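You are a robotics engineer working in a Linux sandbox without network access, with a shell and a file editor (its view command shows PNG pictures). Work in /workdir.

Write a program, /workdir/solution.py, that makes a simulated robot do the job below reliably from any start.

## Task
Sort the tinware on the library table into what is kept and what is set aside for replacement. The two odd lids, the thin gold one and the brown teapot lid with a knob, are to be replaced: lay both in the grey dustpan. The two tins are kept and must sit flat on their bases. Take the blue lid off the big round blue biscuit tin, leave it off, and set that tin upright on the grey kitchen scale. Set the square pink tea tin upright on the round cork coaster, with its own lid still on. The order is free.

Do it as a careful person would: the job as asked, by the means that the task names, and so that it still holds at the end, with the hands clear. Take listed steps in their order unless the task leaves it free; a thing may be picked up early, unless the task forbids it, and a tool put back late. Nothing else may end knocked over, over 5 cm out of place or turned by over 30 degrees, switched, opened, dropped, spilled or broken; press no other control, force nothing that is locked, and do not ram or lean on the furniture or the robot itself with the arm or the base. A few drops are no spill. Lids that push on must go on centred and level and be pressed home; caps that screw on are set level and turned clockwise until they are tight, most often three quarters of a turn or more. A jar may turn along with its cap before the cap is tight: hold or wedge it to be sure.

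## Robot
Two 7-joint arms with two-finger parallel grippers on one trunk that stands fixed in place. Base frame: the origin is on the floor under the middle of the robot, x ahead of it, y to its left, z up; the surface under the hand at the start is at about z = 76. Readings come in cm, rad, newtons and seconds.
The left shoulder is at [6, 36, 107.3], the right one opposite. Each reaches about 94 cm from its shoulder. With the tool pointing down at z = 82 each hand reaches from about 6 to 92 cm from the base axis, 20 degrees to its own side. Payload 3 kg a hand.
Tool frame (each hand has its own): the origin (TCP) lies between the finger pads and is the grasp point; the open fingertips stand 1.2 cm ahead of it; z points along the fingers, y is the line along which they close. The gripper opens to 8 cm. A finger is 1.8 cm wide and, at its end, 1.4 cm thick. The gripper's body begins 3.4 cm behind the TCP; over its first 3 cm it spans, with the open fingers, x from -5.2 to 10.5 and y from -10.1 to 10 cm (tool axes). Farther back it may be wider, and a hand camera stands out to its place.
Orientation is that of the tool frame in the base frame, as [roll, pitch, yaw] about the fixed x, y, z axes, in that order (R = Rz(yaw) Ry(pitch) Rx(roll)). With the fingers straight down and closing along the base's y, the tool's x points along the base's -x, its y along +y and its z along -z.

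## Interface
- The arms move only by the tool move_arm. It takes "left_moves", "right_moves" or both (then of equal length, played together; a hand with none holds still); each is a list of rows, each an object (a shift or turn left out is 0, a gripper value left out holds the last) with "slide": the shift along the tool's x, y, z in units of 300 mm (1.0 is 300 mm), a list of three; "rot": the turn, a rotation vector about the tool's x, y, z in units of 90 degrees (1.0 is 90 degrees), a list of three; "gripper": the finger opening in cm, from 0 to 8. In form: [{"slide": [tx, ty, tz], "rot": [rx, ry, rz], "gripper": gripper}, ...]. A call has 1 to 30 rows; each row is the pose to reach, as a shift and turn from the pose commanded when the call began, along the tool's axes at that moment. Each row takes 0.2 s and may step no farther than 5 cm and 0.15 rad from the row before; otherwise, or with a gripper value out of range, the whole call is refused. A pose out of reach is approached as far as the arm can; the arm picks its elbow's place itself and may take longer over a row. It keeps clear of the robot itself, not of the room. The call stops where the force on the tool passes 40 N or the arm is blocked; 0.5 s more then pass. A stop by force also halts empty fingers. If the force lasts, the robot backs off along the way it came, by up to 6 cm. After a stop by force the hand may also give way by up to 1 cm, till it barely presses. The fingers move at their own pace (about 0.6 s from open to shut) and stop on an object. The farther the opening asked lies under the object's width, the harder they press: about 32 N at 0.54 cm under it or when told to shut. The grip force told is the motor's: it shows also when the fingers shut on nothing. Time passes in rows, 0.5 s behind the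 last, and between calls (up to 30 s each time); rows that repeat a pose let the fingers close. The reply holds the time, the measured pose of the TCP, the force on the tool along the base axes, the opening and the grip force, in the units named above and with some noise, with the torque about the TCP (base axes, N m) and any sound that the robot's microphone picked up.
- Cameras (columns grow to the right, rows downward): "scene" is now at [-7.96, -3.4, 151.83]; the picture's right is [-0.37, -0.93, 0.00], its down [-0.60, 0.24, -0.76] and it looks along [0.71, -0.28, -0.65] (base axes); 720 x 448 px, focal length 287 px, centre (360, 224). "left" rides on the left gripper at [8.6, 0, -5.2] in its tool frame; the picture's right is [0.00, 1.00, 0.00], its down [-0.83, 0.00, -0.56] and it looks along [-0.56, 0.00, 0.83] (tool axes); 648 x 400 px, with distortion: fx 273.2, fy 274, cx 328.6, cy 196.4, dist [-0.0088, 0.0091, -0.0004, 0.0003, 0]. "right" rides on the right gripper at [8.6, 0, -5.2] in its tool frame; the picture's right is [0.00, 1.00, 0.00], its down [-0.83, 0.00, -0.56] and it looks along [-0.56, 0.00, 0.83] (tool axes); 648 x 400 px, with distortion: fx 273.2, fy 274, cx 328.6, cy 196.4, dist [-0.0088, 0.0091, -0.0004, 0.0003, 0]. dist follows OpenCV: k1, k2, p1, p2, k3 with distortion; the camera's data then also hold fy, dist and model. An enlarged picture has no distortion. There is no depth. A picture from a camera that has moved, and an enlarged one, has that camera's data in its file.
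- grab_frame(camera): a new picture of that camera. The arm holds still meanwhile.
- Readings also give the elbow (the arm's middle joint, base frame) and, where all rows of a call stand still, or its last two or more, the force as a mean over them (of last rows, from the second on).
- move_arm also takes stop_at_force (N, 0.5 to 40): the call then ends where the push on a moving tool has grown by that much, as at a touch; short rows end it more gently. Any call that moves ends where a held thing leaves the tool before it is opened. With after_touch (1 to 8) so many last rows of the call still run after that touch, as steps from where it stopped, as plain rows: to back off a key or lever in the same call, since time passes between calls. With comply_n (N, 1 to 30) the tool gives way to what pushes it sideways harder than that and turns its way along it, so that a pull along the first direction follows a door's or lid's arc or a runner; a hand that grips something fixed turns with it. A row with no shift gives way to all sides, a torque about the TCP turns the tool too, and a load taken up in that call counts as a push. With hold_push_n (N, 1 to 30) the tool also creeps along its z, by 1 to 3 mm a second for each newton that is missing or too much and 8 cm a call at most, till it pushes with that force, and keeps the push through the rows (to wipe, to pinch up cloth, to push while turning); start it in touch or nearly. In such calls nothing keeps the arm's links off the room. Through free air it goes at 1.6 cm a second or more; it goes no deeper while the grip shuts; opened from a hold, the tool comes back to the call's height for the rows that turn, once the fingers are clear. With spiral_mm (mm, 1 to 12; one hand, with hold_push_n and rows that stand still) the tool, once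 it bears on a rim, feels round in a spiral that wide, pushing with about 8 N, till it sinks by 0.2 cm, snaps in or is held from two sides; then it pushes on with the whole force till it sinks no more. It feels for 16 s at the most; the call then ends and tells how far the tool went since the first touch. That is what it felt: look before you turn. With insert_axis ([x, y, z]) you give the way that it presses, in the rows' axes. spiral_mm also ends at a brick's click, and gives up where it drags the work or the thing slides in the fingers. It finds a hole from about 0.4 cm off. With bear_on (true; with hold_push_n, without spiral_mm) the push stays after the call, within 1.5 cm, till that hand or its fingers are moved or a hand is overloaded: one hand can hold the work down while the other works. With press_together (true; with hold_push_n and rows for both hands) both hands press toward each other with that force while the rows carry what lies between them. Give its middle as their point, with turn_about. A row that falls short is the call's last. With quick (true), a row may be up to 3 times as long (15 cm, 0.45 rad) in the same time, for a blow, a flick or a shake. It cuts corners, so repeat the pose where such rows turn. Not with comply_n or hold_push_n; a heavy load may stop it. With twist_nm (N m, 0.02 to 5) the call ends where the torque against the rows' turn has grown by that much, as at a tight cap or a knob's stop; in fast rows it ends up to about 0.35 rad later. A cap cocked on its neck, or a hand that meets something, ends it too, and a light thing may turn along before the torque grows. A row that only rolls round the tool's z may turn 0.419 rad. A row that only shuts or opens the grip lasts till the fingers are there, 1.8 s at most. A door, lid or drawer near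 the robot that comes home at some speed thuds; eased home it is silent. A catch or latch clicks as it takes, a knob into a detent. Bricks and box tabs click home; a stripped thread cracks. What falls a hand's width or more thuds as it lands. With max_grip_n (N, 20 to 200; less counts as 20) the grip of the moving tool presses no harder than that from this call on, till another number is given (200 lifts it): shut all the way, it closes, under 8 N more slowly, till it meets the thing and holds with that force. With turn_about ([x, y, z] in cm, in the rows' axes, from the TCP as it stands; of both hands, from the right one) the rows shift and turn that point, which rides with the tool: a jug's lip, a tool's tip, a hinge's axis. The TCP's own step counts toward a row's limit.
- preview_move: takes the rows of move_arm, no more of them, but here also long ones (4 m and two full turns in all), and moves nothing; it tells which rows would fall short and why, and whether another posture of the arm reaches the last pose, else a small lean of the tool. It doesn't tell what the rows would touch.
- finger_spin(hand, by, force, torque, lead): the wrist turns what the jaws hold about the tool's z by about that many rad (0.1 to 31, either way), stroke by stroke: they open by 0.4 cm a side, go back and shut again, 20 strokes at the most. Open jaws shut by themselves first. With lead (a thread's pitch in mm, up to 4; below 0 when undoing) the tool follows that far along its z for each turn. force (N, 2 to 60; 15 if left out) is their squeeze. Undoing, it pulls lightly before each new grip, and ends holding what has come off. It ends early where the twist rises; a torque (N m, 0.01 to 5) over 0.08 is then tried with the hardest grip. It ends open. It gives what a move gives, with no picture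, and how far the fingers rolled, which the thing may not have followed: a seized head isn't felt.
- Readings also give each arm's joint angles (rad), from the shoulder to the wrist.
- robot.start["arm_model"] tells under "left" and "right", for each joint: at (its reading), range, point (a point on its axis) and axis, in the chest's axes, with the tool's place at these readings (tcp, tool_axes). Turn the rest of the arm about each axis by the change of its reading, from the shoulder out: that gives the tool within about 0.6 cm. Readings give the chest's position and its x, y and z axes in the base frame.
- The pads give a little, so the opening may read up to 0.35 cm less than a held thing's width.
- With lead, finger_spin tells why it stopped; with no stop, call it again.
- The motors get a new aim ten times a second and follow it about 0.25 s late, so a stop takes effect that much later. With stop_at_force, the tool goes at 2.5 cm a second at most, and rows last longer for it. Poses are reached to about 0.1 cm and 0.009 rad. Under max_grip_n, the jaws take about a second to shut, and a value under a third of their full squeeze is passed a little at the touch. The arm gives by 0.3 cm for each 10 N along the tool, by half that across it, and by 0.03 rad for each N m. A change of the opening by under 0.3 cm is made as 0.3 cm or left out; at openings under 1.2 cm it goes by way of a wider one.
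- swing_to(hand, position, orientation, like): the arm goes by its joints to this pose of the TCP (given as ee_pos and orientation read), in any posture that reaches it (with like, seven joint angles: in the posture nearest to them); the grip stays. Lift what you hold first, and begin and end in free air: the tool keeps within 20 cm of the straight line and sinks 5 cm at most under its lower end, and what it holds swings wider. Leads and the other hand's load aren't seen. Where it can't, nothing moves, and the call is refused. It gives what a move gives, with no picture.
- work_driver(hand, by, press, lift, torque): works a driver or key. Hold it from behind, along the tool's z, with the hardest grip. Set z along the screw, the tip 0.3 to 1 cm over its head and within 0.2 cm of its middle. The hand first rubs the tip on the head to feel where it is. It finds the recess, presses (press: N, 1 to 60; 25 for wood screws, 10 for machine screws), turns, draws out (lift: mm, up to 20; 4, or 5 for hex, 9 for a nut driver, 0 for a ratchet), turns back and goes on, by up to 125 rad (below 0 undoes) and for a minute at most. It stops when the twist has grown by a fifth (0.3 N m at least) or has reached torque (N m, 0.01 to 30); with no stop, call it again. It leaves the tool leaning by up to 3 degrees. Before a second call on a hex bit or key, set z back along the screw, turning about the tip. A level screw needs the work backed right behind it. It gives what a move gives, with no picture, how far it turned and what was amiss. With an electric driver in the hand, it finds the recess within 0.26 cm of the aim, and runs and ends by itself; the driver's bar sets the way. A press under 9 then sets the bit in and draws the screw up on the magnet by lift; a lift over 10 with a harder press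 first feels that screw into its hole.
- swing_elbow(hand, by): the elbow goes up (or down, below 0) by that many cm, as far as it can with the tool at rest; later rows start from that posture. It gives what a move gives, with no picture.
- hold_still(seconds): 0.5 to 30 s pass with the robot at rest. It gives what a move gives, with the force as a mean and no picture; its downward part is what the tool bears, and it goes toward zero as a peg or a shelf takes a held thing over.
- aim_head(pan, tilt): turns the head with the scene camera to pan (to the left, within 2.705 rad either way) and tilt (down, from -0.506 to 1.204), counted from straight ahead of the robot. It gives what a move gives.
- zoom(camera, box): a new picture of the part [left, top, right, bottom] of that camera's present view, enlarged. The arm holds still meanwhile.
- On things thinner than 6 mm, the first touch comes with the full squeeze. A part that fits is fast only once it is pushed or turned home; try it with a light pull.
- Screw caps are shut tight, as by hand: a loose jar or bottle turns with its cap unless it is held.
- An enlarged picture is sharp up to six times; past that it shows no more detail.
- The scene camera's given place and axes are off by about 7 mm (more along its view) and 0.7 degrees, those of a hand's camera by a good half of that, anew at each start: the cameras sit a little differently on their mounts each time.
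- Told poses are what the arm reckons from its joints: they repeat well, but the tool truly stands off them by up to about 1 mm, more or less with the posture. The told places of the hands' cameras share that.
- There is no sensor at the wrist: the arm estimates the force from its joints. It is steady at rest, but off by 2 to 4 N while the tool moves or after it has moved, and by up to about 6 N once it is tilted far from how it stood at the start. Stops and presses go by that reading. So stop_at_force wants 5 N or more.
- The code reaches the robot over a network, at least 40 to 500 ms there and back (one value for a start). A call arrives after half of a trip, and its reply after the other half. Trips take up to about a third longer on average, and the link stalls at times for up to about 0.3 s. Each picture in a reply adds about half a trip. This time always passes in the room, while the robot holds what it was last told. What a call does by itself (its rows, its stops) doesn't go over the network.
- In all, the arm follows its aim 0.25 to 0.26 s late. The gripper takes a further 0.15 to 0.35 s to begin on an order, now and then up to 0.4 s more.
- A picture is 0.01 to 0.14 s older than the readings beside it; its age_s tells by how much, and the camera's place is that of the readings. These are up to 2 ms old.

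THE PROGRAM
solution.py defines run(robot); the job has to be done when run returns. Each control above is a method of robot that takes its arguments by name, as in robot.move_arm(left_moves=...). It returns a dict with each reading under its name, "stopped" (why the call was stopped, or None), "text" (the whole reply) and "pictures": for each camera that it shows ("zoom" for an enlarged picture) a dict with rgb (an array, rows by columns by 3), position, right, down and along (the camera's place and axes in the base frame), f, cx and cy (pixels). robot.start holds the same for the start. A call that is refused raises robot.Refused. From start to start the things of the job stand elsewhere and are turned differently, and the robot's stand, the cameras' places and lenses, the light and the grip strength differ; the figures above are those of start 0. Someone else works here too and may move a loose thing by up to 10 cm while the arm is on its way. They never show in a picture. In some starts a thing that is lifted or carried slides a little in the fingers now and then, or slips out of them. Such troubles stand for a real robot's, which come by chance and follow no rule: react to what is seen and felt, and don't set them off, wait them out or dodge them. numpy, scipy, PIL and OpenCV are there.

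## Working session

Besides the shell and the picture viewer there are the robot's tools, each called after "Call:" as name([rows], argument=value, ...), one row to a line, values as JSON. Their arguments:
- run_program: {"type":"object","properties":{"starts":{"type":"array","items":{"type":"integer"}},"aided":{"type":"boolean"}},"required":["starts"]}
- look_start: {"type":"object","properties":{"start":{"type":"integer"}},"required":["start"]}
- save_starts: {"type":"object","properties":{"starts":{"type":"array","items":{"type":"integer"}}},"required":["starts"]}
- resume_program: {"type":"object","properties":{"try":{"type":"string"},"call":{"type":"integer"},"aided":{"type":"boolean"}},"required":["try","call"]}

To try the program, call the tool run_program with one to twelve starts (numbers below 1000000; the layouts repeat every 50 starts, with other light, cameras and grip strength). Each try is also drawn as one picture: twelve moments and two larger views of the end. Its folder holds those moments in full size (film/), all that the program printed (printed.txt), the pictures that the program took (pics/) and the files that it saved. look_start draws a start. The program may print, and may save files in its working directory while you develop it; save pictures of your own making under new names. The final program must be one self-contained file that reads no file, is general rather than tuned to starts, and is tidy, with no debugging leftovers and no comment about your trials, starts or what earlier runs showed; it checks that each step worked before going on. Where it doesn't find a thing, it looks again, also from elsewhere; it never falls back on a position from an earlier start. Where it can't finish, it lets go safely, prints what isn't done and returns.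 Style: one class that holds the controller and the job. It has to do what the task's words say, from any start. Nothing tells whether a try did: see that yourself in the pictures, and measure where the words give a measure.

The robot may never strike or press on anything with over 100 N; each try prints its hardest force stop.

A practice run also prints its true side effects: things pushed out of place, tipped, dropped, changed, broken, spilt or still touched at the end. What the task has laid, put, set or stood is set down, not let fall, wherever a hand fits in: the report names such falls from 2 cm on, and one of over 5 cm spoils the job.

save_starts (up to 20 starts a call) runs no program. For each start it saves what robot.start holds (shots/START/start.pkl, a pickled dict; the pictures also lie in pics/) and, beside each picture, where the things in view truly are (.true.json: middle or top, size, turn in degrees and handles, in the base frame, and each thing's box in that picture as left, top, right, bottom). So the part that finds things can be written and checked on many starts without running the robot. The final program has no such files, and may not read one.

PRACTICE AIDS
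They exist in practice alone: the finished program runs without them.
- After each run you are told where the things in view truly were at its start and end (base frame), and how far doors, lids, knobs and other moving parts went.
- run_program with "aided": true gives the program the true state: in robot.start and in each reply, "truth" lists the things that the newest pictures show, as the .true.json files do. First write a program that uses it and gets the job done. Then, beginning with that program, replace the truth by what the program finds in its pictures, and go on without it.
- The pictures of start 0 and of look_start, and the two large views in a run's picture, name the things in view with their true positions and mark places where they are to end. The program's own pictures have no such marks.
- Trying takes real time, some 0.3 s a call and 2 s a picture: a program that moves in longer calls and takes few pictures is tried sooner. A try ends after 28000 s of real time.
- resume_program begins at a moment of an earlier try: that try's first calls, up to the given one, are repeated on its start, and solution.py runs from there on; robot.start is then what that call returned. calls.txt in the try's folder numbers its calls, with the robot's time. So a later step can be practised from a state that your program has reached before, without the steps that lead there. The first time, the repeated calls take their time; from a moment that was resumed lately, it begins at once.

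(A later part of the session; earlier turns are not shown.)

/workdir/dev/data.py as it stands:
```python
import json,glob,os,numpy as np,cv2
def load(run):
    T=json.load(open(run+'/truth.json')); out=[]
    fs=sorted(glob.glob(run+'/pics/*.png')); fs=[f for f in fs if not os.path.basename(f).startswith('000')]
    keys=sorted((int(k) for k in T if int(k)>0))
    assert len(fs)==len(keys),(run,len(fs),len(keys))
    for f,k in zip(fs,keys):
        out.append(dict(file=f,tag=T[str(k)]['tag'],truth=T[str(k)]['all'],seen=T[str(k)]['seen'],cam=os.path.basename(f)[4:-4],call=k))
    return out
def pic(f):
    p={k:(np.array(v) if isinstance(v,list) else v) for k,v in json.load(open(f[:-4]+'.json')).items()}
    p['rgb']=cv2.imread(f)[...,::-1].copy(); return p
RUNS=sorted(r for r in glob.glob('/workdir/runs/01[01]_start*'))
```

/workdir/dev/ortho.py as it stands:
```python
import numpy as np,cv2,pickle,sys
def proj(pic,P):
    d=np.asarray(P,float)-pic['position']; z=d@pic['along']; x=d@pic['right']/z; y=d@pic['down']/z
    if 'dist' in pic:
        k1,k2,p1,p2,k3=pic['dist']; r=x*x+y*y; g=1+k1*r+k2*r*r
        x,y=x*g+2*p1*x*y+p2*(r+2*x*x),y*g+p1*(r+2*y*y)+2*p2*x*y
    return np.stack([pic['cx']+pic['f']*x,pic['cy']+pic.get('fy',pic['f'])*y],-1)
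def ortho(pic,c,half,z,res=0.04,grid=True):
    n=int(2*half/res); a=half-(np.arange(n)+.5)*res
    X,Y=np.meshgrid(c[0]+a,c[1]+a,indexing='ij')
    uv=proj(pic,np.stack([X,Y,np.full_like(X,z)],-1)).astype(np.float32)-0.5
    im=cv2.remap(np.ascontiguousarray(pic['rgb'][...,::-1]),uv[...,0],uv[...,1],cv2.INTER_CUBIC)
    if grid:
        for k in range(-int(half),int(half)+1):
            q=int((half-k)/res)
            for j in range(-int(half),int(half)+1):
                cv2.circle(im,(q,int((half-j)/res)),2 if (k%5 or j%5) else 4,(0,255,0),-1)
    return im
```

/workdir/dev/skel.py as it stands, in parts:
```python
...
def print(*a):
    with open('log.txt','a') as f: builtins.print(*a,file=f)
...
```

View /workdir/dev/m1.png

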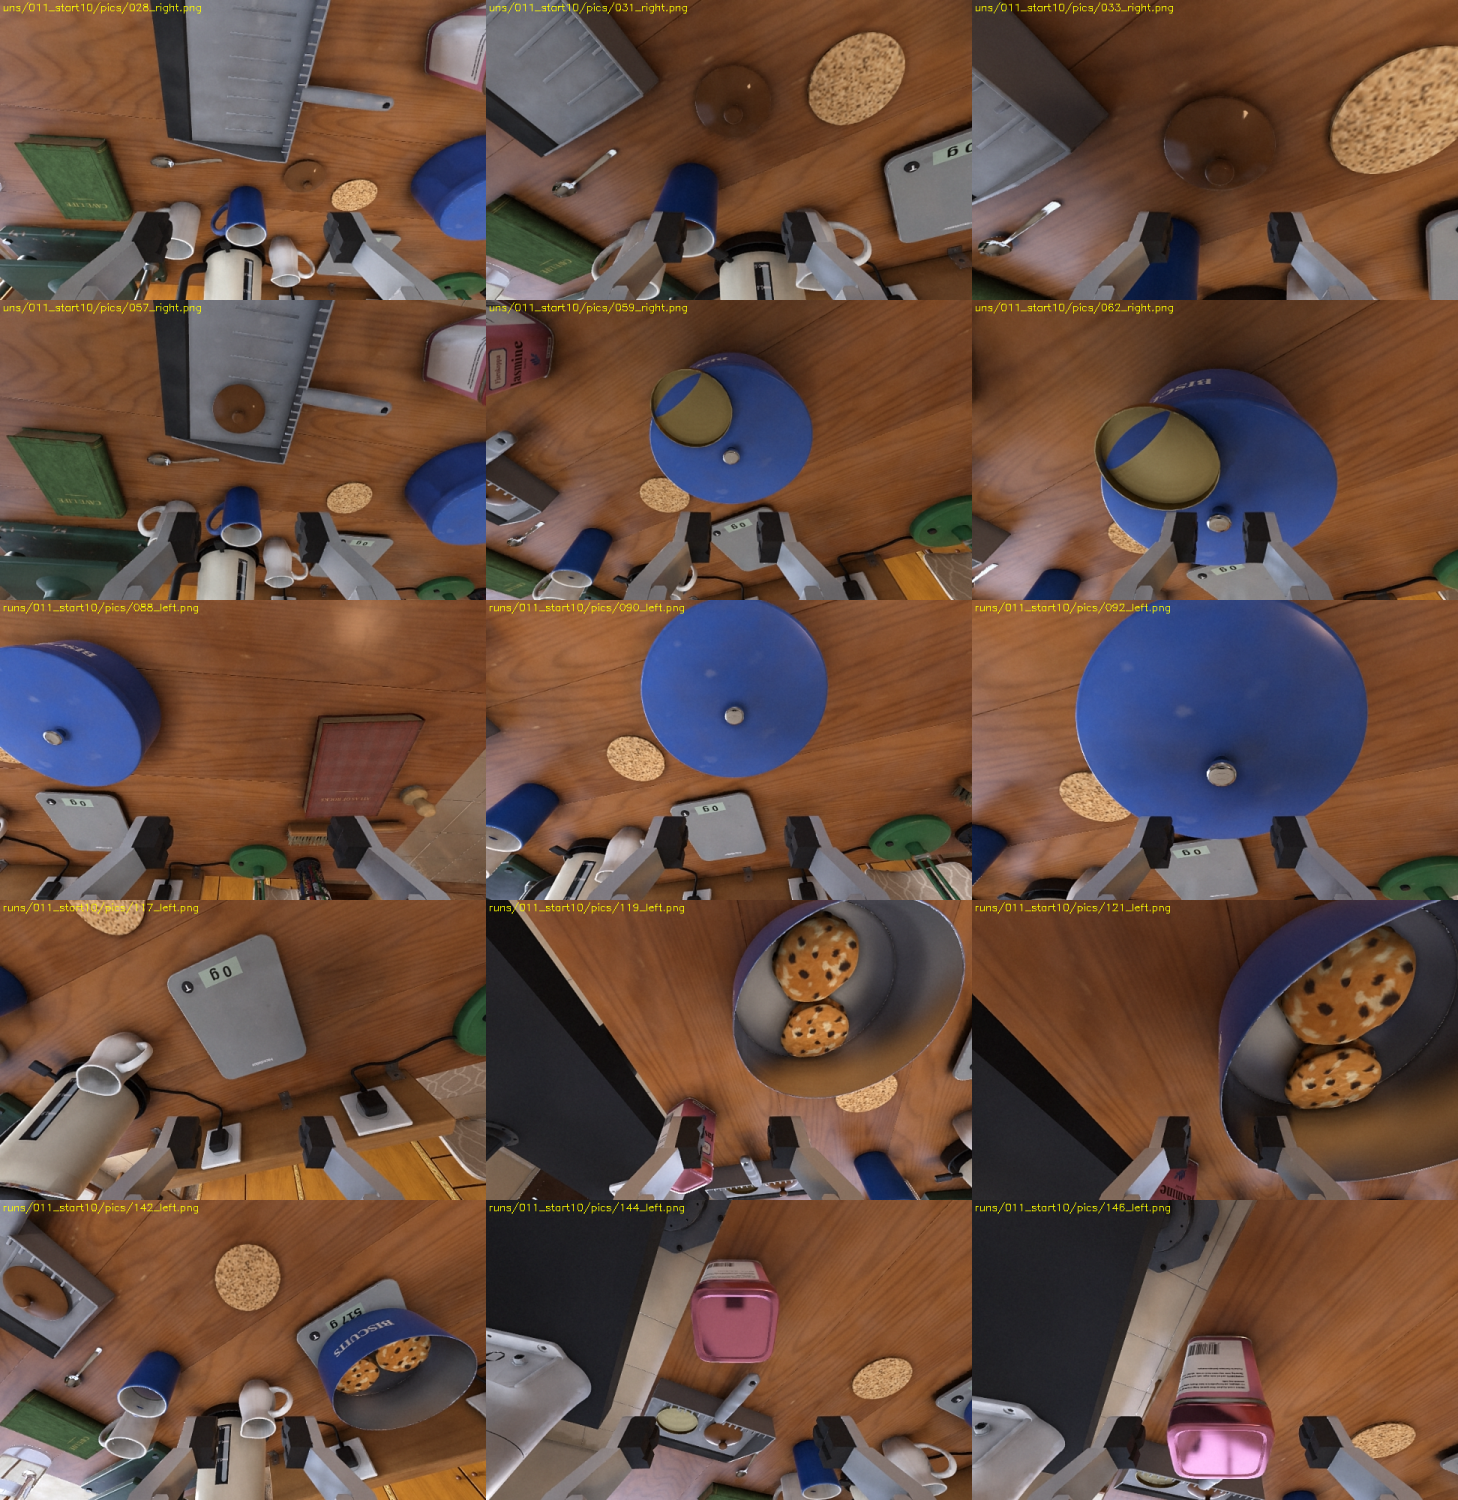

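```bash
cd /workdir && cat > dev/slides.py <<'E'
import re,glob,sys,numpy as np,os
for r in sorted(sum((glob.glob(a) for a in sys.argv[1:]),[])):
    f=r+'/log.txt' if os.path.exists(r+'/log.txt') else r+'/printed.txt'
    name=None
    for l in open(f):
        m=re.search(r'^  (held (\w+)|mid|over|down).*\] (\d+) rel \[([^\]]*)\] w ([\d.]+)',l)
        if not m: continue
        rel=np.array(m.group(4).split(),float)
        if m.group(2): name=m.group(2); r0=rel; t0=int(m.group(3)); continue
        if np.linalg.norm(rel-r0)>0.4 or abs(int(m.group(3))-t0)>3: print(r[5:],name,m.group(1),np.round(rel-r0,2),t0,m.group(3),'w',m.group(5))
E
python3 dev/slides.py 'runs/01[01]*'
cat > dev/colours.py <<'E'
import sys; sys.path.insert(0,'/workdir/dev')
from data import *
from ortho import proj
import pickle
rng=np.random.default_rng(0)
S={}
def samp(p,P):
    uv=proj(p,P); h,w=p['rgb'].shape[:2]
    d=(P-p['position'])@p['along']
    ok=(uv[:,0]>1)&(uv[:,0]<w-1)&(uv[:,1]>1)&(uv[:,1]<(275 if 'dist' in p else h-1))&(d>0)
    im=cv2.GaussianBlur(p['rgb'].astype(np.float32),(0,0),1.0)
    return np.log(im[uv[ok,1].astype(int),uv[ok,0].astype(int)]+4)
def disc(c,r0,r1,z,n=60):
    a=rng.uniform(0,7,n); r=np.sqrt(rng.uniform(r0**2,r1**2,n)); return np.c_[c[0]+r*np.cos(a),c[1]+r*np.sin(a),np.full(n,z)]
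W=[]
for run in RUNS:
    D=load(run); wood={}
    for d in D:
        if d['tag'] in('calib','survey') :
            p=pic(d['file']); P=np.c_[rng.uniform(30,85,3000),rng.uniform(-40,50,3000),np.full(3000,76)]
            wood.setdefault(d['cam'],[]).append(samp(p,P))
    for k in list(wood):
        c=np.concatenate(wood[k]); c=c[(c[:,0]-c[:,2]>0.5)]; wood[k]=np.median(c,0)
    wood['zoom']=wood['scene']
    print(run[-9:],*[(k[0],np.exp(v).round().astype(int).tolist()) for k,v in wood.items() if k!='zoom'])
    for d in D:
        if d['tag'].split('_')[0] not in('survey','zoom','calib','dest','hover','near','after'): continue
        p=pic(d['file']); T=d['truth']; cam='head' if d['cam'] in('scene','zoom') else 'hand'
        names={t['name']+(str(int(t['size'][0]>15)) if t['name']=='lid' else '') for t in d['seen']}
        def add(k,P): S.setdefault((cam,k),[]).append(samp(p,P)-wood[d['cam']])
        c=lambda k:T[k].get('centre',T[k].get('top'))
        if 'teapot lid' in names: add('pot',disc(c('pot'),1.5,3,c('pot')[2]-.5))
        if 'wax tin lid' in names: add('gold',disc(c('gold'),0,3,c('gold')[2]-.3))
        if 'lid1' in names and c('gold')[2]<80: add('blue',disc(c('cover'),4,8,c('cover')[2]))
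        if 'lid0' in names: add('tea',disc(c('tea'),0,2.7,c('tea')[2]+5.9))
        if 'coaster' in names and np.hypot(*(np.array(c('tea'))-c('coaster'))[:2])>22: add('coaster',disc(c('coaster'),0,3.5,76.6))
        if 'kitchen scale pan' in names and c('tin')[0]<70: add('scale',disc(c('scale'),0,6,77.8))
        if 'pan' in T and c('pot')[2]<78.2 and 'dustpan' in names: add('pan',disc(c('pan'),0,5.5,76.5))
        t=T['tin']['centre']
        if t[0]<70 and c('cover')[2]>80: add('wood',disc([t[0]-5,t[1]+28],0,9,76))
        if t[0]>70: add('wood',disc([t[0]-38,t[1]+10],0,9,76))
pickle.dump({k:np.concatenate(v) for k,v in S.items()},open('/workdir/dev/colours.pkl','wb'))
E
python3 dev/colours.py; python3 -c "import matplotlib; print(matplotlib.__version__)"
```

```text
010_start4 gold down [-0.04 -0.02 -0.02] 4 0 w 0.04
010_start4 cover over [0.02 0.12 0.29] 0 4 w 1.95
010_start5 pot mid [-0.07  1.76  5.42] 0 0 w 0.0
010_start5 pot over [-0.07  1.76  5.42] 0 0 w 0.0
011_start14 pot mid [-1.    3.87  4.7 ] 0 0 w 0.0
011_start14 pot over [-1.    3.87  4.7 ] 0 0 w 0.0
011_start8 gold down [ 0.02 -0.02  0.03] 4 0 w 0.02
011_start9 gold mid [ 7.46 -1.83 12.7 ] 3 0 w 0.0
011_start9 gold over [ 7.46 -1.83 12.7 ] 3 0 w 0.0
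011_start9 tin mid [0.2  0.06 0.44] 1 2 w 0.43
011_start9 tin over [ 0.15 -0.02  0.4 ] 1 1 w 0.44
10_start0 ('s', [110, 66, 39]) ('l', [116, 70, 41]) ('r', [97, 59, 36])
10_start1 ('s', [130, 81, 48]) ('l', [157, 102, 63]) ('r', [133, 83, 51])
10_start2 ('s', [149, 91, 50]) ('l', [131, 82, 46]) ('r', [154, 93, 51])
10_start4 ('s', [121, 75, 42]) ('l', [170, 105, 60]) ('r', [123, 76, 44])
10_start5 ('s', [135, 81, 44]) ('l', [126, 77, 43]) ('r', [129, 78, 44])
10_start6 ('s', [134, 81, 44]) ('l', [164, 99, 54]) ('r', [157, 91, 51])
1_start10 ('s', [131, 82, 48]) ('l', [136, 85, 53]) ('r', [118, 74, 45])
1_start11 ('s', [124, 79, 44]) ('l', [139, 79, 42]) ('r', [126, 80, 47])
1_start13 ('s', [136, 86, 49]) ('l', [164, 100, 58]) ('r', [154, 98, 58])
1_start14 ('s', [123, 73, 40]) ('l', [163, 94, 51]) ('r', [128, 76, 42])
1_start15 ('s', [133, 79, 43]) ('l', [137, 84, 46]) ('r', [131, 76, 43])
11_start7 ('s', [121, 74, 42]) ('l', [149, 93, 53]) ('r', [158, 94, 52])
11_start8 ('s', [133, 87, 52]) ('l', [157, 102, 64]) ('r', [143, 89, 54])
11_start9 ('s', [125, 77, 43]) ('l', [156, 94, 56]) ('r', [148, 94, 57])Traceback (most recent call last):
  File "<string>", line 1, in <module>
    import matplotlib; print(matplotlib.__version__)
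    ^^^^^^^^^^^^^^^^^
ModuleNotFoundError: No module named 'matplotlib'
```

```bash
cd /workdir && cat > dev/scat.py <<'E'
import pickle,numpy as np,cv2
S=pickle.load(open('/workdir/dev/colours.pkl','rb'))
col=dict(pot=(0,0,255),gold=(0,200,200),blue=(255,80,0),tea=(255,0,255),coaster=(0,160,0),scale=(120,120,120),pan=(0,0,0),wood=(0,120,255))
im=np.full((1000,1500,3),255,np.uint8)
for j,cam in enumerate(('head','hand')):
  for i in range(2):
    ox,oy=i*750,j*500
    fx=lambda a:(ox+560+a*380)
    fy=(lambda b:oy+380-b*200) if i==0 else (lambda b:oy+250-b*200)
    for t in np.arange(-1.4,0.5,0.2): cv2.line(im,(int(fx(t)),oy),(int(fx(t)),oy+490),(225,225,225)); cv2.putText(im,'%.1f'%t,(int(fx(t))-12,oy+495),0,.4,(0,0,0))
    for t in np.arange(-1.2,1.9,0.2):
        if oy<fy(t)<oy+490: cv2.line(im,(ox,int(fy(t))),(ox+740,int(fy(t))),(225,225,225)); cv2.putText(im,'%.1f'%t,(ox,int(fy(t))),0,.4,(0,0,0))
    cv2.putText(im,cam+(' B-G vs R-G' if i==0 else ' G vs R-G'),(ox+100,oy+15),0,.5,(0,0,0))
    for k in col:
        c=S[(cam,k)]; c=c[np.random.permutation(len(c))[:1500]]
        for a,b in zip(c[:,0]-c[:,1],(c[:,2]-c[:,1]) if i==0 else c[:,1]):
            if oy<fy(b)<oy+500 and ox<fx(a)<ox+750: im[int(fy(b)):int(fy(b))+2,int(fx(a)):int(fx(a))+2]=col[k]
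cv2.imwrite('/workdir/dev/m1.png',im)
for k in sorted(S):
    c=S[k]; f=np.c_[c[:,0]-c[:,1],c[:,2]-c[:,1],c[:,1]]; print(k,len(c),*[np.round(np.percentile(f[:,i],[3,15,50,85,97]),2).tolist() for i in range(3)])
E
python3 dev/scat.py
```

```text
('hand', 'blue') 3708 [-0.84, -0.8, -0.75, -0.69, -0.56] [0.91, 1.0, 1.05, 1.09, 1.12] [-0.38, -0.24, -0.08, 0.15, 0.25]
('hand', 'coaster') 9958 [-0.75, -0.24, -0.21, -0.18, -0.14] [0.04, 0.09, 0.13, 0.17, 1.03] [0.13, 0.44, 0.59, 0.7, 0.78]
('hand', 'gold') 6280 [-0.8, -0.42, -0.26, -0.21, -0.16] [-0.15, -0.09, -0.03, 0.36, 1.09] [-0.26, -0.01, 0.2, 0.67, 1.02]
('hand', 'pan') 3233 [-0.5, -0.49, -0.47, -0.46, -0.45] [0.52, 0.55, 0.56, 0.58, 0.6] [0.2, 0.35, 0.48, 0.57, 0.62]
('hand', 'pot') 10463 [-0.16, -0.04, 0.0, 0.05, 0.09] [-0.12, -0.07, -0.03, 0.05, 0.33] [-0.79, -0.58, -0.31, -0.16, -0.01]
('hand', 'scale') 2471 [-0.47, -0.46, -0.45, -0.44, -0.43] [0.48, 0.49, 0.52, 0.53, 0.54] [0.26, 0.33, 0.48, 0.57, 0.61]
('hand', 'tea') 6144 [0.06, 0.11, 0.14, 0.18, 0.21] [0.54, 0.62, 0.66, 0.7, 0.74] [-0.53, -0.19, -0.01, 0.16, 0.48]
('hand', 'wood') 4989 [-0.07, -0.01, 0.02, 0.05, 0.07] [-0.12, -0.08, -0.02, 0.04, 0.13] [-0.23, -0.13, -0.01, 0.11, 0.23]
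('head', 'blue') 1560 [-0.89, -0.85, -0.8, -0.76, -0.72] [1.04, 1.07, 1.09, 1.13, 1.16] [-0.03, 0.03, 0.07, 0.12, 0.15]
('head', 'coaster') 2340 [-0.27, -0.25, -0.23, -0.21, -0.19] [0.11, 0.14, 0.17, 0.2, 0.22] [0.5, 0.59, 0.66, 0.73, 0.85]
('head', 'gold') 4856 [-0.71, -0.37, -0.29, -0.25, -0.22] [-0.08, -0.05, 0.02, 0.43, 1.05] [-0.24, -0.02, 0.12, 0.27, 0.41]
('head', 'pan') 2296 [-0.5, -0.49, -0.48, -0.47, -0.46] [0.55, 0.57, 0.59, 0.6, 0.61] [0.36, 0.45, 0.52, 0.58, 0.65]
('head', 'pot') 5030 [-0.42, -0.08, -0.02, 0.01, 0.04] [-0.09, -0.04, 0.01, 0.14, 0.53] [-0.48, -0.31, -0.18, -0.03, 0.6]
('head', 'scale') 3060 [-0.48, -0.47, -0.46, -0.45, -0.44] [0.51, 0.53, 0.54, 0.56, 0.57] [0.44, 0.46, 0.5, 0.54, 0.7]
('head', 'tea') 360 [0.09, 0.1, 0.14, 0.2, 0.22] [0.61, 0.64, 0.67, 0.69, 0.69] [-0.32, -0.28, 0.03, 0.28, 0.29]
('head', 'wood') 4418 [-0.05, -0.02, 0.01, 0.04, 0.06] [-0.12, -0.08, -0.02, 0.04, 0.07] [-0.15, -0.07, 0.03, 0.1, 0.18]
```

View /workdir/dev/m1.png

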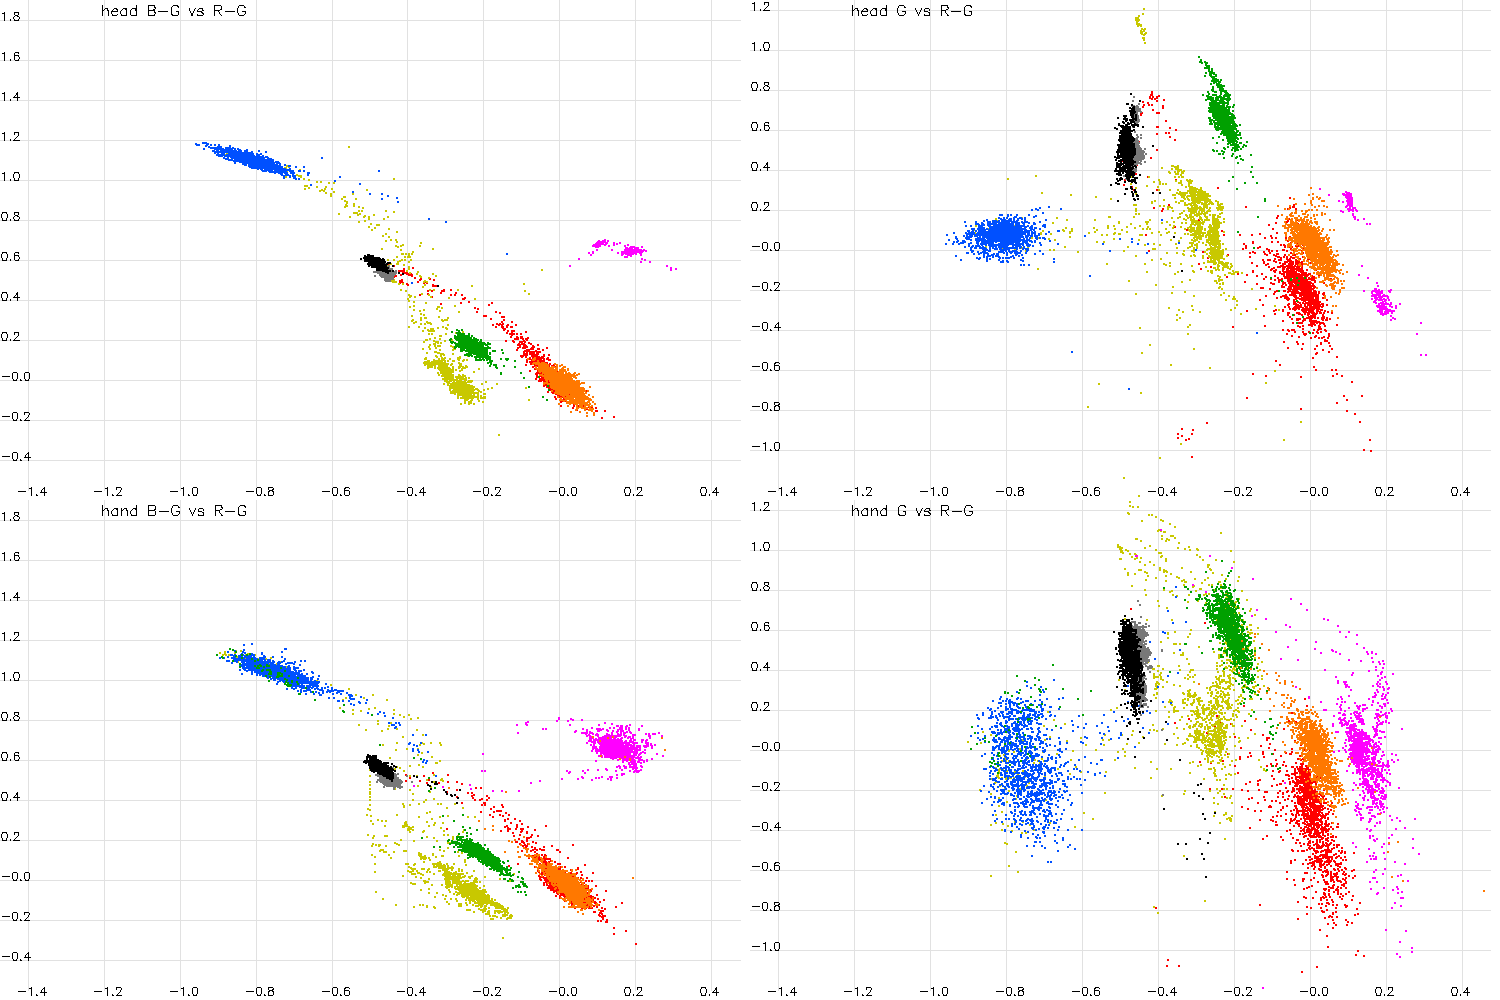

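```bash
cd /workdir && cat > dev/cal0.py <<'E'
import sys; sys.path.insert(0,'/workdir/dev')
from data import *
from ortho import proj
def grain(p,res=0.12):
    X,Y=np.meshgrid(np.arange(25,80,res),np.arange(-35,35,res),indexing='ij')
    P=np.stack([X,Y,np.full_like(X,76)],-1); uv=proj(p,P).astype(np.float32)-.5
    g=cv2.remap(np.log(p['rgb'][...,:2].mean(-1,dtype=np.float32)+4),uv[...,0],uv[...,1],cv2.INTER_CUBIC)
    g=cv2.GaussianBlur(g,(0,0),1.2)-cv2.GaussianBlur(g,(0,0),7)
    g=g/np.sqrt(cv2.GaussianBlur(g*g,(0,0),12)+1e-4)
    ok=((P-p['position'])@p['along']>5)&(uv[...,0]>0)&(uv[...,0]<p['rgb'].shape[1]-1)&(uv[...,1]>0)&(uv[...,1]<(280 if 'dist' in p else 447))
    return (np.clip(128+50*g,0,255)*ok).astype(np.uint8)
D=load(sys.argv[1]); ims=[grain(pic(d['file'])) for d in D if d['tag']=='calib'][:3]+[grain(pic(D[1]['file']))]
cv2.imwrite('/workdir/dev/m1.png',np.vstack([np.hstack(ims[:2]),np.hstack(ims[2:])]))
E
python3 dev/cal0.py runs/011_start10
```

```text
(no output)
```

View /workdir/dev/m1.png

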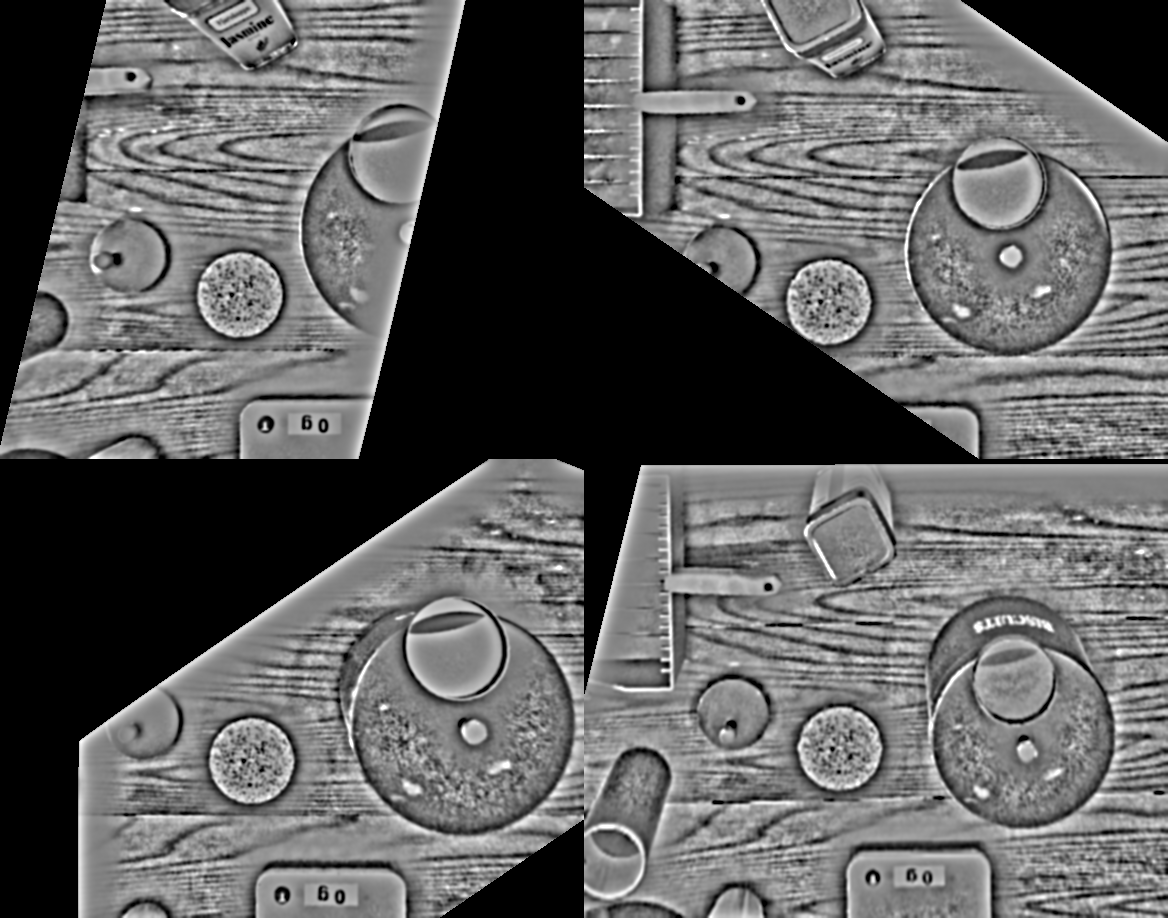

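```bash
cd /workdir && cat > dev/vis.py <<'E'
import itertools
import cv2, numpy as np
from scipy import ndimage
from scipy.optimize import least_squares
from scipy.spatial.transform import Rotation
TABLE=76.0
CAMERAS=('scene','left','right')
class Vis:
    def __init__(self):
        self.mounts={c:np.zeros(6) for c in CAMERAS}; self.wood={}
    def develop(self,camera,shot):
        lens=np.array([[shot['f'],0,shot['cx']-0.5],[0,shot.get('fy',shot['f']),shot['cy']-0.5],[0,0,1]])
        rgb=np.asarray(shot['rgb'],np.float32)
        if 'dist' in shot: rgb=cv2.undistort(rgb,lens,np.array(shot['dist'],float))
        view=dict(camera=camera,lens=lens,log=np.log(rgb+4),told=(np.array(shot['position'],float),np.array([shot[k] for k in('right','down','along')],float)))
        clear=np.ones(rgb.shape[:2],np.uint8); clear[:3]=clear[-3:]=clear[:,:3]=clear[:,-3:]=0
        if camera!='scene': clear[275:]=0
        view['clear']=clear
        if camera not in self.wood:
            X,Y=np.meshgrid(np.arange(30,85.),np.arange(-40,50.)); c,ok=self.sample(view,view['log'],np.stack([X,Y,X*0+TABLE],-1))
            self.wood[camera]=np.median(c[ok&(c[...,0]-c[...,2]>0.5)],0)
        view['tone']=(view['log']-self.wood[camera])@np.array([[-0.65,0.76,0],[-0.11,-1.41,1],[0.76,0.65,0]],np.float32)
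        return view
    def placed(self,view,mount=None):
        mount=self.mounts[view['camera']] if mount is None else mount
        eye,axes=view['told']
        return eye+mount[:3]@axes,Rotation.from_rotvec(np.radians(mount[3:])).as_matrix()@axes
    def project(self,view,points):
        eye,axes=self.placed(view); q=(points-eye)@(view['lens']@axes).T
        return (q[...,:2]/np.maximum(q[...,2:],1e-3)).astype(np.float32)
    def sample(self,view,image,points):
        uv=np.clip(self.project(view,points),-9,9999); shape=uv.shape[:-1]; uv=uv.reshape(-1,shape[-1],2)
        return cv2.remap(image,uv,None,cv2.INTER_LINEAR).reshape(shape+image.shape[2:]),cv2.remap(view['clear'],uv,None,cv2.INTER_NEAREST).reshape(shape)>0
    @staticmethod
    def bare(tone):
        return (np.abs(tone[...,1]-0.0)<0.09)&(tone[...,0]<0.42)&(tone[...,2]<0.4)
    def calibrate(self,views,verbose=False):
        res,half,span=0.15,18,24
        X,Y=np.meshgrid(np.arange(22,95,res),np.arange(-50,50,res),indexing='ij'); ground=np.stack([X,Y,X*0+TABLE],-1)
        maps=[]
        for v in views:
            tone,ok=self.sample(v,v['tone'],ground); g=tone[...,2]
            ok&=self.bare(cv2.GaussianBlur(tone,(0,0),1.5))
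            g=cv2.GaussianBlur(g,(0,0),0.8)-cv2.GaussianBlur(g,(0,0),5); g/=np.sqrt(cv2.GaussianBlur(g*g,(0,0),10)+1e-4)
            maps.append((g*ok,cv2.blur(ok.astype(np.float32),(2*half,2*half))>0.97))
        pairs=[]
        for (a,(ga,oka)),(b,(gb,okb)) in itertools.combinations(enumerate(maps),2):
            found=[]; m=half+span
            for i,j in np.argwhere((oka&okb)[m:-m:24,m:-m:24])*24+m:
                fit=cv2.matchTemplate(gb[i-m:i+m,j-m:j+m],ga[i-half:i+half,j-half:j+half],cv2.TM_CCOEFF_NORMED)
                _,best,_,(dj,di)=cv2.minMaxLoc(fit)
                if best>0.6: found.append((ground[i,j],ground[i+di-span,j+dj-span]))
            if found:
                found=np.array(found); pairs.append([(views[k],(found[:,n]-self.placed(views[k])[0])@self.placed(views[k])[1].T) for n,k in enumerate((a,b))])
        def gaps(x):
            mounts=dict(zip(CAMERAS,x.reshape(3,6))); out=[x*0.1/0.5]
            for pair in pairs:
                hits=[]
                for v,rays in pair:
                    eye,axes=self.placed(v,mounts[v['camera']]); d=rays@axes; hits.append(eye[:2]+d[:,:2]*(TABLE-eye[2])/d[:,2:])
                out.append((hits[0]-hits[1]).ravel())
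            return np.concatenate(out)
        x=np.concatenate([self.mounts[c] for c in CAMERAS])
        for loss,scale in(('soft_l1',0.3),('cauchy',0.1)): x=least_squares(gaps,x,loss=loss,f_scale=scale,max_nfev=15).x
        self.mounts=dict(zip(CAMERAS,x.reshape(3,6)))
        if verbose:
            r=gaps(x)[18:].reshape(-1,2); print('n',len(r),'med',np.round(np.median(np.abs(r),0),3),'in',np.round((np.abs(r)<0.25).mean(0),2),*[np.round(self.mounts[c],2) for c in CAMERAS])
E
cat > dev/cal1.py <<'E'
import sys,time,pickle; sys.path.insert(0,'/workdir/dev')
from data import *
from vis import *
np.set_printoptions(suppress=True,linewidth=200)
out={}
for run in RUNS[:int(sys.argv[1])]:
    D=load(run); V=Vis(); t=time.time()
    views=[V.develop('scene' if d['cam']=='zoom' else d['cam'],pic(d['file'])) for d in D[:9]]
    print(run[-10:],end=' '); V.calibrate(views[1:],True)
    if len(sys.argv)>2: print('%10.1f'%(time.time()-t),end=' '); V.calibrate(views[1:],True)
    out[run]=(V.mounts,V.wood)
pickle.dump(out,open('/workdir/dev/cal.pkl','wb'))
E
time python3 dev/cal1.py 14 2
```

```text
010_start0 n 1534 med [0.036 0.066] in [0.99 0.94] [ 0.48 -0.37  0.76 -0.12 -0.29 -0.01] [ 0.45 -0.   -0.69 -0.18 -0.06  0.15] [-0.05  0.14 -0.64  0.56 -0.33 -0.33]
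       0.6 n 1693 med [0.003 0.005] in [0.99 0.92] [ 0.48 -0.35  0.77 -0.13 -0.29  0.  ] [ 0.45 -0.01 -0.69 -0.18 -0.05  0.15] [-0.05  0.14 -0.64  0.56 -0.32 -0.32]
010_start1 n 1605 med [0.032 0.061] in [0.98 0.93] [ 0.29 -0.39  1.08  0.04 -0.38 -0.64] [-0.25  0.51 -0.01 -0.48 -0.13 -0.25] [-0.26 -0.13 -0.03 -0.03  0.18  0.03]
       0.6 n 1641 med [0.002 0.008] in [0.99 0.93] [ 0.27 -0.4   1.03  0.04 -0.39 -0.63] [-0.26  0.5  -0.02 -0.47 -0.14 -0.23] [-0.26 -0.12 -0.05 -0.05  0.18  0.04]
010_start2 n 1063 med [0.038 0.086] in [1.   0.87] [0.13 0.77 0.4  0.53 0.83 0.66] [-0.24 -0.29  0.61  0.28  0.03 -0.19] [ 0.06  0.27 -0.38  0.28 -0.09  0.11]
       0.6 n 1160 med [0.004 0.022] in [1.  0.9] [0.14 0.76 0.42 0.53 0.84 0.66] [-0.24 -0.27  0.62  0.25  0.04 -0.19] [ 0.04  0.28 -0.39  0.27 -0.11  0.08]
010_start4 n 1010 med [0.041 0.069] in [0.99 0.91] [ 0.67  0.05  0.08  0.31 -0.14 -0.13] [ 0.03  0.12  0.65  0.01  0.27 -0.03] [-0.53 -0.23  0.28  0.13 -0.42 -0.07]
       0.6 n 1047 med [0.004 0.007] in [0.99 0.91] [ 0.69  0.09  0.08  0.28 -0.13 -0.13] [ 0.03  0.12  0.64  0.02  0.26 -0.03] [-0.53 -0.23  0.27  0.13 -0.42 -0.07]
010_start5 n 1128 med [0.037 0.076] in [0.98 0.9 ] [ 0.09 -0.17  1.23 -0.33 -0.6  -0.42] [ 0.07 -0.25  0.29  0.36  0.1  -0.31] [ 0.1  -0.14  0.79  0.32  0.33 -0.26]
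       0.6 n 1121 med [0.004 0.027] in [0.98 0.91] [ 0.17 -0.09  1.32 -0.36 -0.57 -0.41] [ 0.06 -0.25  0.32  0.34  0.08 -0.31] [ 0.11 -0.16  0.81  0.33  0.34 -0.25]
010_start6 n 1111 med [0.045 0.072] in [0.99 0.92] [ 0.26  0.49 -0.28 -0.31 -0.5   0.17] [ 0.4  -0.16  1.31  0.16  0.2   0.05] [-0.06 -0.17 -0.81 -0.02  0.15  0.02]
       0.6 n 1170 med [0.008 0.012] in [0.98 0.9 ] [ 0.21  0.49 -0.29 -0.31 -0.54  0.16] [ 0.38 -0.15  1.33  0.14  0.19  0.02] [-0.05 -0.19 -0.81 -0.01  0.16 -0.  ]
11_start10 n 1179 med [0.039 0.076] in [0.99 0.92] [-0.05  0.14  0.08 -0.53 -0.55 -1.04] [-0.01 -0.45 -0.17 -0.35  0.15 -0.25] [-0.14 -0.12 -0.28 -0.51 -0.12  0.  ]
       0.5 n 1218 med [0.002 0.008] in [0.99 0.91] [-0.03  0.16  0.06 -0.54 -0.55 -1.05] [-0.01 -0.45 -0.17 -0.34  0.15 -0.24] [-0.14 -0.11 -0.29 -0.53 -0.12 -0.  ]
11_start11 n 1106 med [0.04 0.08] in [1.   0.92] [-0.43 -1.12  0.41  0.07 -0.31  0.59] [ 0.04 -0.14  1.16  0.08  0.13  0.14] [ 0.11 -0.17  0.14  0.09 -0.26 -0.33]
       0.6 n 1128 med [0.004 0.014] in [1.   0.93] [-0.44 -1.06  0.46  0.04 -0.32  0.58] [ 0.03 -0.14  1.17  0.07  0.13  0.13] [ 0.13 -0.2   0.15  0.12 -0.25 -0.33]
11_start13 n 1309 med [0.039 0.059] in [0.99 0.95] [-0.22 -0.45  1.23 -0.31  0.38  0.8 ] [ 0.05  0.02  0.06  0.21 -0.19 -0.25] [-0.08  0.28 -0.87  0.48  0.2  -0.62]
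       0.6 n 1392 med [0.002 0.003] in [0.99 0.96] [-0.23 -0.46  1.22 -0.3   0.37  0.8 ] [ 0.05  0.02  0.06  0.2  -0.19 -0.25] [-0.08  0.27 -0.87  0.49  0.2  -0.63]
11_start14 n 992 med [0.051 0.091] in [0.98 0.87] [-0.39  0.09  0.06 -0.42  0.02  0.06] [-0.25 -0.06  1.06  0.14 -0.07  0.07] [-0.04 -0.29  0.62 -0.02  0.01 -0.13]
       0.6 n 933 med [0.011 0.123] in [0.98 0.87] [-0.37  0.14  0.11 -0.45  0.04  0.04] [-0.24 -0.07  1.07  0.15 -0.04  0.04] [-0.04 -0.28  0.65 -0.05 -0.   -0.14]
11_start15 n 1461 med [0.038 0.067] in [1.   0.93] [ 0.7  -0.06 -0.46 -0.1  -0.06 -0.5 ] [-0.13 -0.57 -0.08  0.22  0.   -0.06] [-0.18  0.   -0.28  0.02  0.05 -0.27]
       0.6 n 1505 med [0.002 0.006] in [0.99 0.94] [ 0.66 -0.03 -0.43 -0.11 -0.08 -0.49] [-0.13 -0.59 -0.08  0.25  0.   -0.05] [-0.17  0.01 -0.27  0.01  0.06 -0.26]
011_start7 n 1167 med [0.031 0.068] in [0.99 0.93] [-0.29 -0.15  0.26  0.08  0.57 -0.48] [ 0.28 -0.13 -1.1   0.05 -0.24 -0.43] [ 0.04 -0.11  0.19 -0.13 -0.12  0.12]
       0.6 n 1210 med [0.002 0.008] in [0.99 0.94] [-0.29 -0.13  0.26  0.07  0.57 -0.49] [ 0.28 -0.11 -1.1   0.03 -0.23 -0.44] [ 0.04 -0.13  0.19 -0.11 -0.12  0.11]
011_start8 n 1355 med [0.036 0.075] in [0.99 0.92] [0.06 0.6  0.57 0.17 0.75 0.83] [-0.17 -0.23  0.45  0.09 -0.04 -0.06] [-0.17 -0.17  0.57  0.28  0.16 -0.02]
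       0.6 n 1373 med [0.004 0.01 ] in [0.99 0.92] [0.05 0.57 0.56 0.2  0.74 0.83] [-0.16 -0.23  0.46  0.09 -0.04 -0.05] [-0.18 -0.17  0.58  0.27  0.15 -0.03]
011_start9 n 712 med [0.037 0.095] in [0.99 0.86] [-0.3   0.25  0.11 -0.07 -0.06  1.05] [-0.1  -0.06 -0.78  0.07 -0.45 -0.22] [ 0.14  0.1   0.6   0.29 -0.29  0.15]
       0.5 n 783 med [0.004 0.021] in [1.  0.9] [-0.34  0.26  0.14 -0.07 -0.08  1.04] [-0.08 -0.08 -0.76  0.09 -0.43 -0.22] [ 0.14  0.1   0.61  0.28 -0.28  0.13]
real	0m14.243s
user	0m21.269s
sys	0m0.292s
```

```bash
cd /workdir && cat > dev/ov.py <<'E'
import sys,pickle; sys.path.insert(0,'/workdir/dev')
from data import *
from vis import *
CAL=pickle.load(open('/workdir/dev/cal.pkl','rb'))
def pose(T,k):
    t=T[k]
    if 'top' in t: return np.array([*t['top'],np.radians(t['yaw'])])
    return np.array([*t['centre'][:2],t['centre'][2]-t['size'][2]/2,np.radians(t['yaw'])])
def getview(run,d):
    V=Vis(); V.mounts,V.wood=CAL[run]; p=pic(d['file']); return V,V.develop('scene' if d['cam']=='zoom' else d['cam'],p)
def ortho(V,v,c,z,half,n=480,step=1,gain=1.0):
    a=half-(np.arange(n)+.5)*2*half/n; U,W=np.meshgrid(a,a,indexing='ij'); ca,sa=np.cos(c[3]),np.sin(c[3])
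    P=np.stack([c[0]+U*ca-W*sa,c[1]+U*sa+W*ca,U*0+z],-1)
    im=np.clip((np.exp(V.sample(v,v['log'],P)[0])-4)*gain,0,255).astype(np.uint8)[...,::-1].copy()
    f=lambda t:int(round((half-t)*n/2/half-.5))
    for i in range(-int(half),int(half)+1,step):
        for j in range(-int(half),int(half)+1,step): cv2.circle(im,(f(j),f(i)),1 if (i%5 or j%5) else 3,(0,255,0),-1)
    return im
if __name__=='__main__':
    ims=[]
    for run,tag,k,dz,half in eval(sys.argv[1]):
        run=[r for r in RUNS if r.endswith('start%d'%run)][0]; d=[d for d in load(run) if d['tag']==tag][0]; V,v=getview(run,d); c=pose(d['truth'],k)
        im=ortho(V,v,c,c[2]+dz,half,gain=1.5 if k=='pot' else 1.1); cv2.putText(im,'%s %s z+%.2f'%(tag,k,dz),(3,14),0,.5,(0,255,255)); ims.append(im)
        e=V.placed(v)[0]-c[:3]; print(tag,k,'foot',round(c[2],2),'eye in thing frame',np.round([e[0]*np.cos(c[3])+e[1]*np.sin(c[3]),-e[0]*np.sin(c[3])+e[1]*np.cos(c[3]),e[2]],1))
    while len(ims)%3: ims.append(ims[0]*0)
    cv2.imwrite('/workdir/dev/m1.png',np.vstack([np.hstack(ims[i:i+3]) for i in range(0,len(ims),3)]))
E
python3 dev/ov.py "[(10,'near_pot','pot',0.7,6),(10,'held0_pot','pot',0.7,6),(8,'near_tea','tea',11.6,6),(8,'hover_tea','tea',11.6,6),(10,'dest_scale','scale',0,15),(8,'after_pot','pan',0,22)]"
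```

```text
near_pot pot foot 76.0 eye in thing frame [-8.4  3.2 14. ]
held0_pot pot foot 76.0 eye in thing frame [-8.3  3.1  9. ]
near_tea tea foot 75.95 eye in thing frame [  0.3 -14.7  19.5]
hover_tea tea foot 75.95 eye in thing frame [ 0.2 -8.3 27.5]
dest_scale scale foot 77.8 eye in thing frame [ -6.4 -15.8  30.3]
after_pot pan foot 76.5 eye in thing frame [-1.6 -3.3 23.1]
```

View /workdir/dev/m1.png

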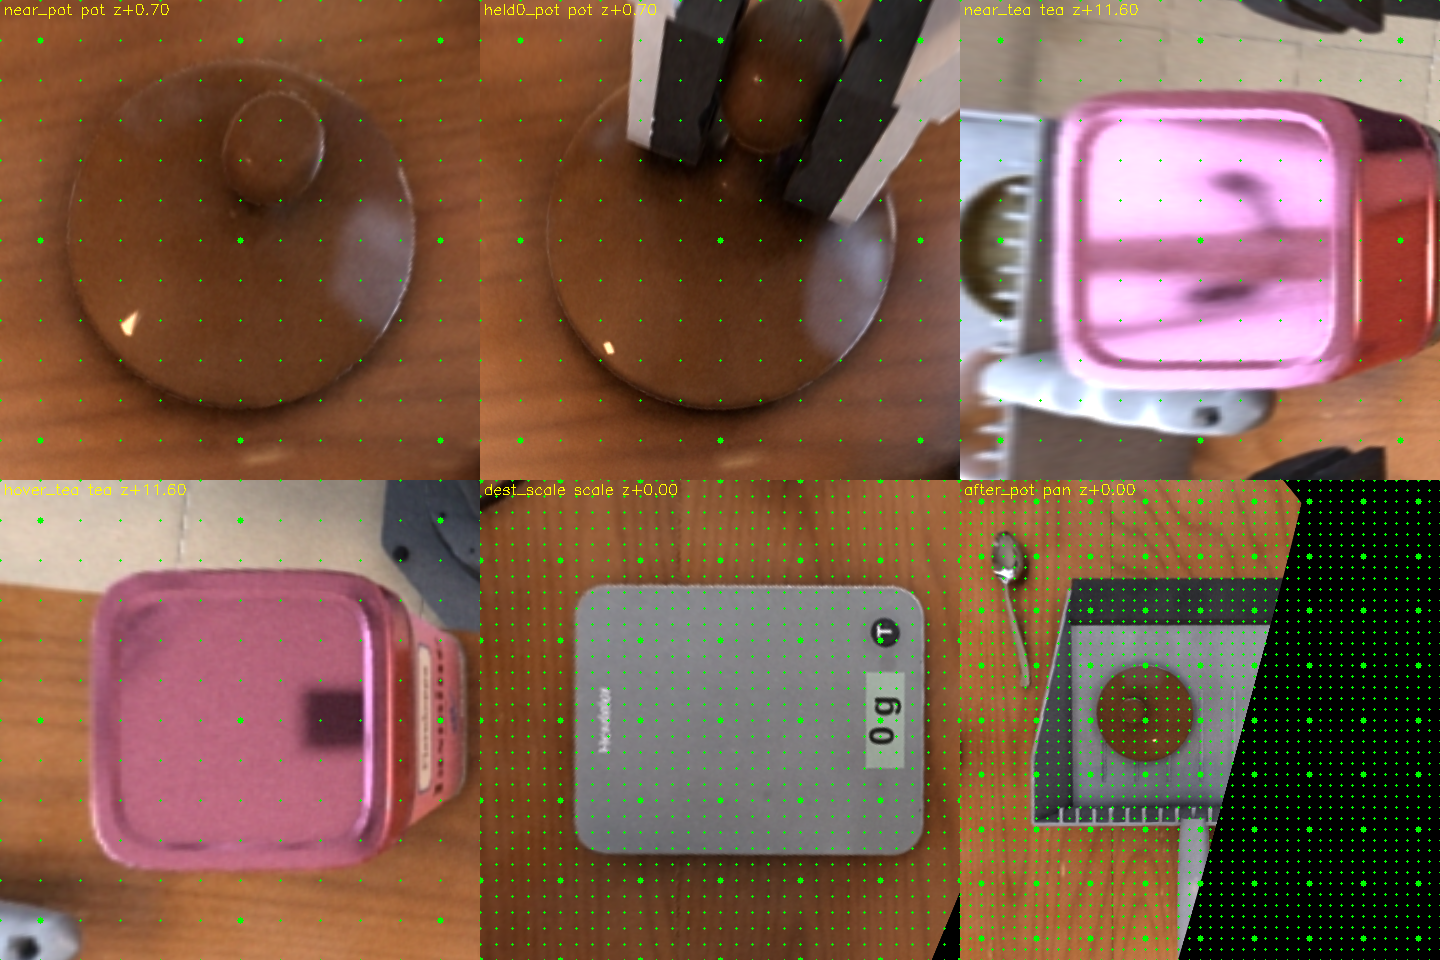

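```bash
cd /workdir && python3 dev/ov.py "[(10,'near_gold','gold',0.9,6),(10,'hover_cover','cover',1.4,12),(10,'near_cover','cover',3.3,3),(10,'hover_tin','tin',8.5,12),(11,'dest_pan','pan',5.6,22),(13,'dest_pan','pan',-0.2,22)]"
```

```text
near_gold gold foot 84.8 eye in thing frame [-8.2 -5.6 11.8]
hover_cover cover foot 83.1 eye in thing frame [-2.2 -8.7 22.3]
near_cover cover foot 83.1 eye in thing frame [-2.2 -8.8 13.3]
hover_tin tin foot 75.95 eye in thing frame [-11.1  -7.1  25.3]
dest_pan pan foot 76.5 eye in thing frame [-0.3  8.7 31.5]
dest_pan pan foot 76.5 eye in thing frame [-0.4  8.9 32.6]
```

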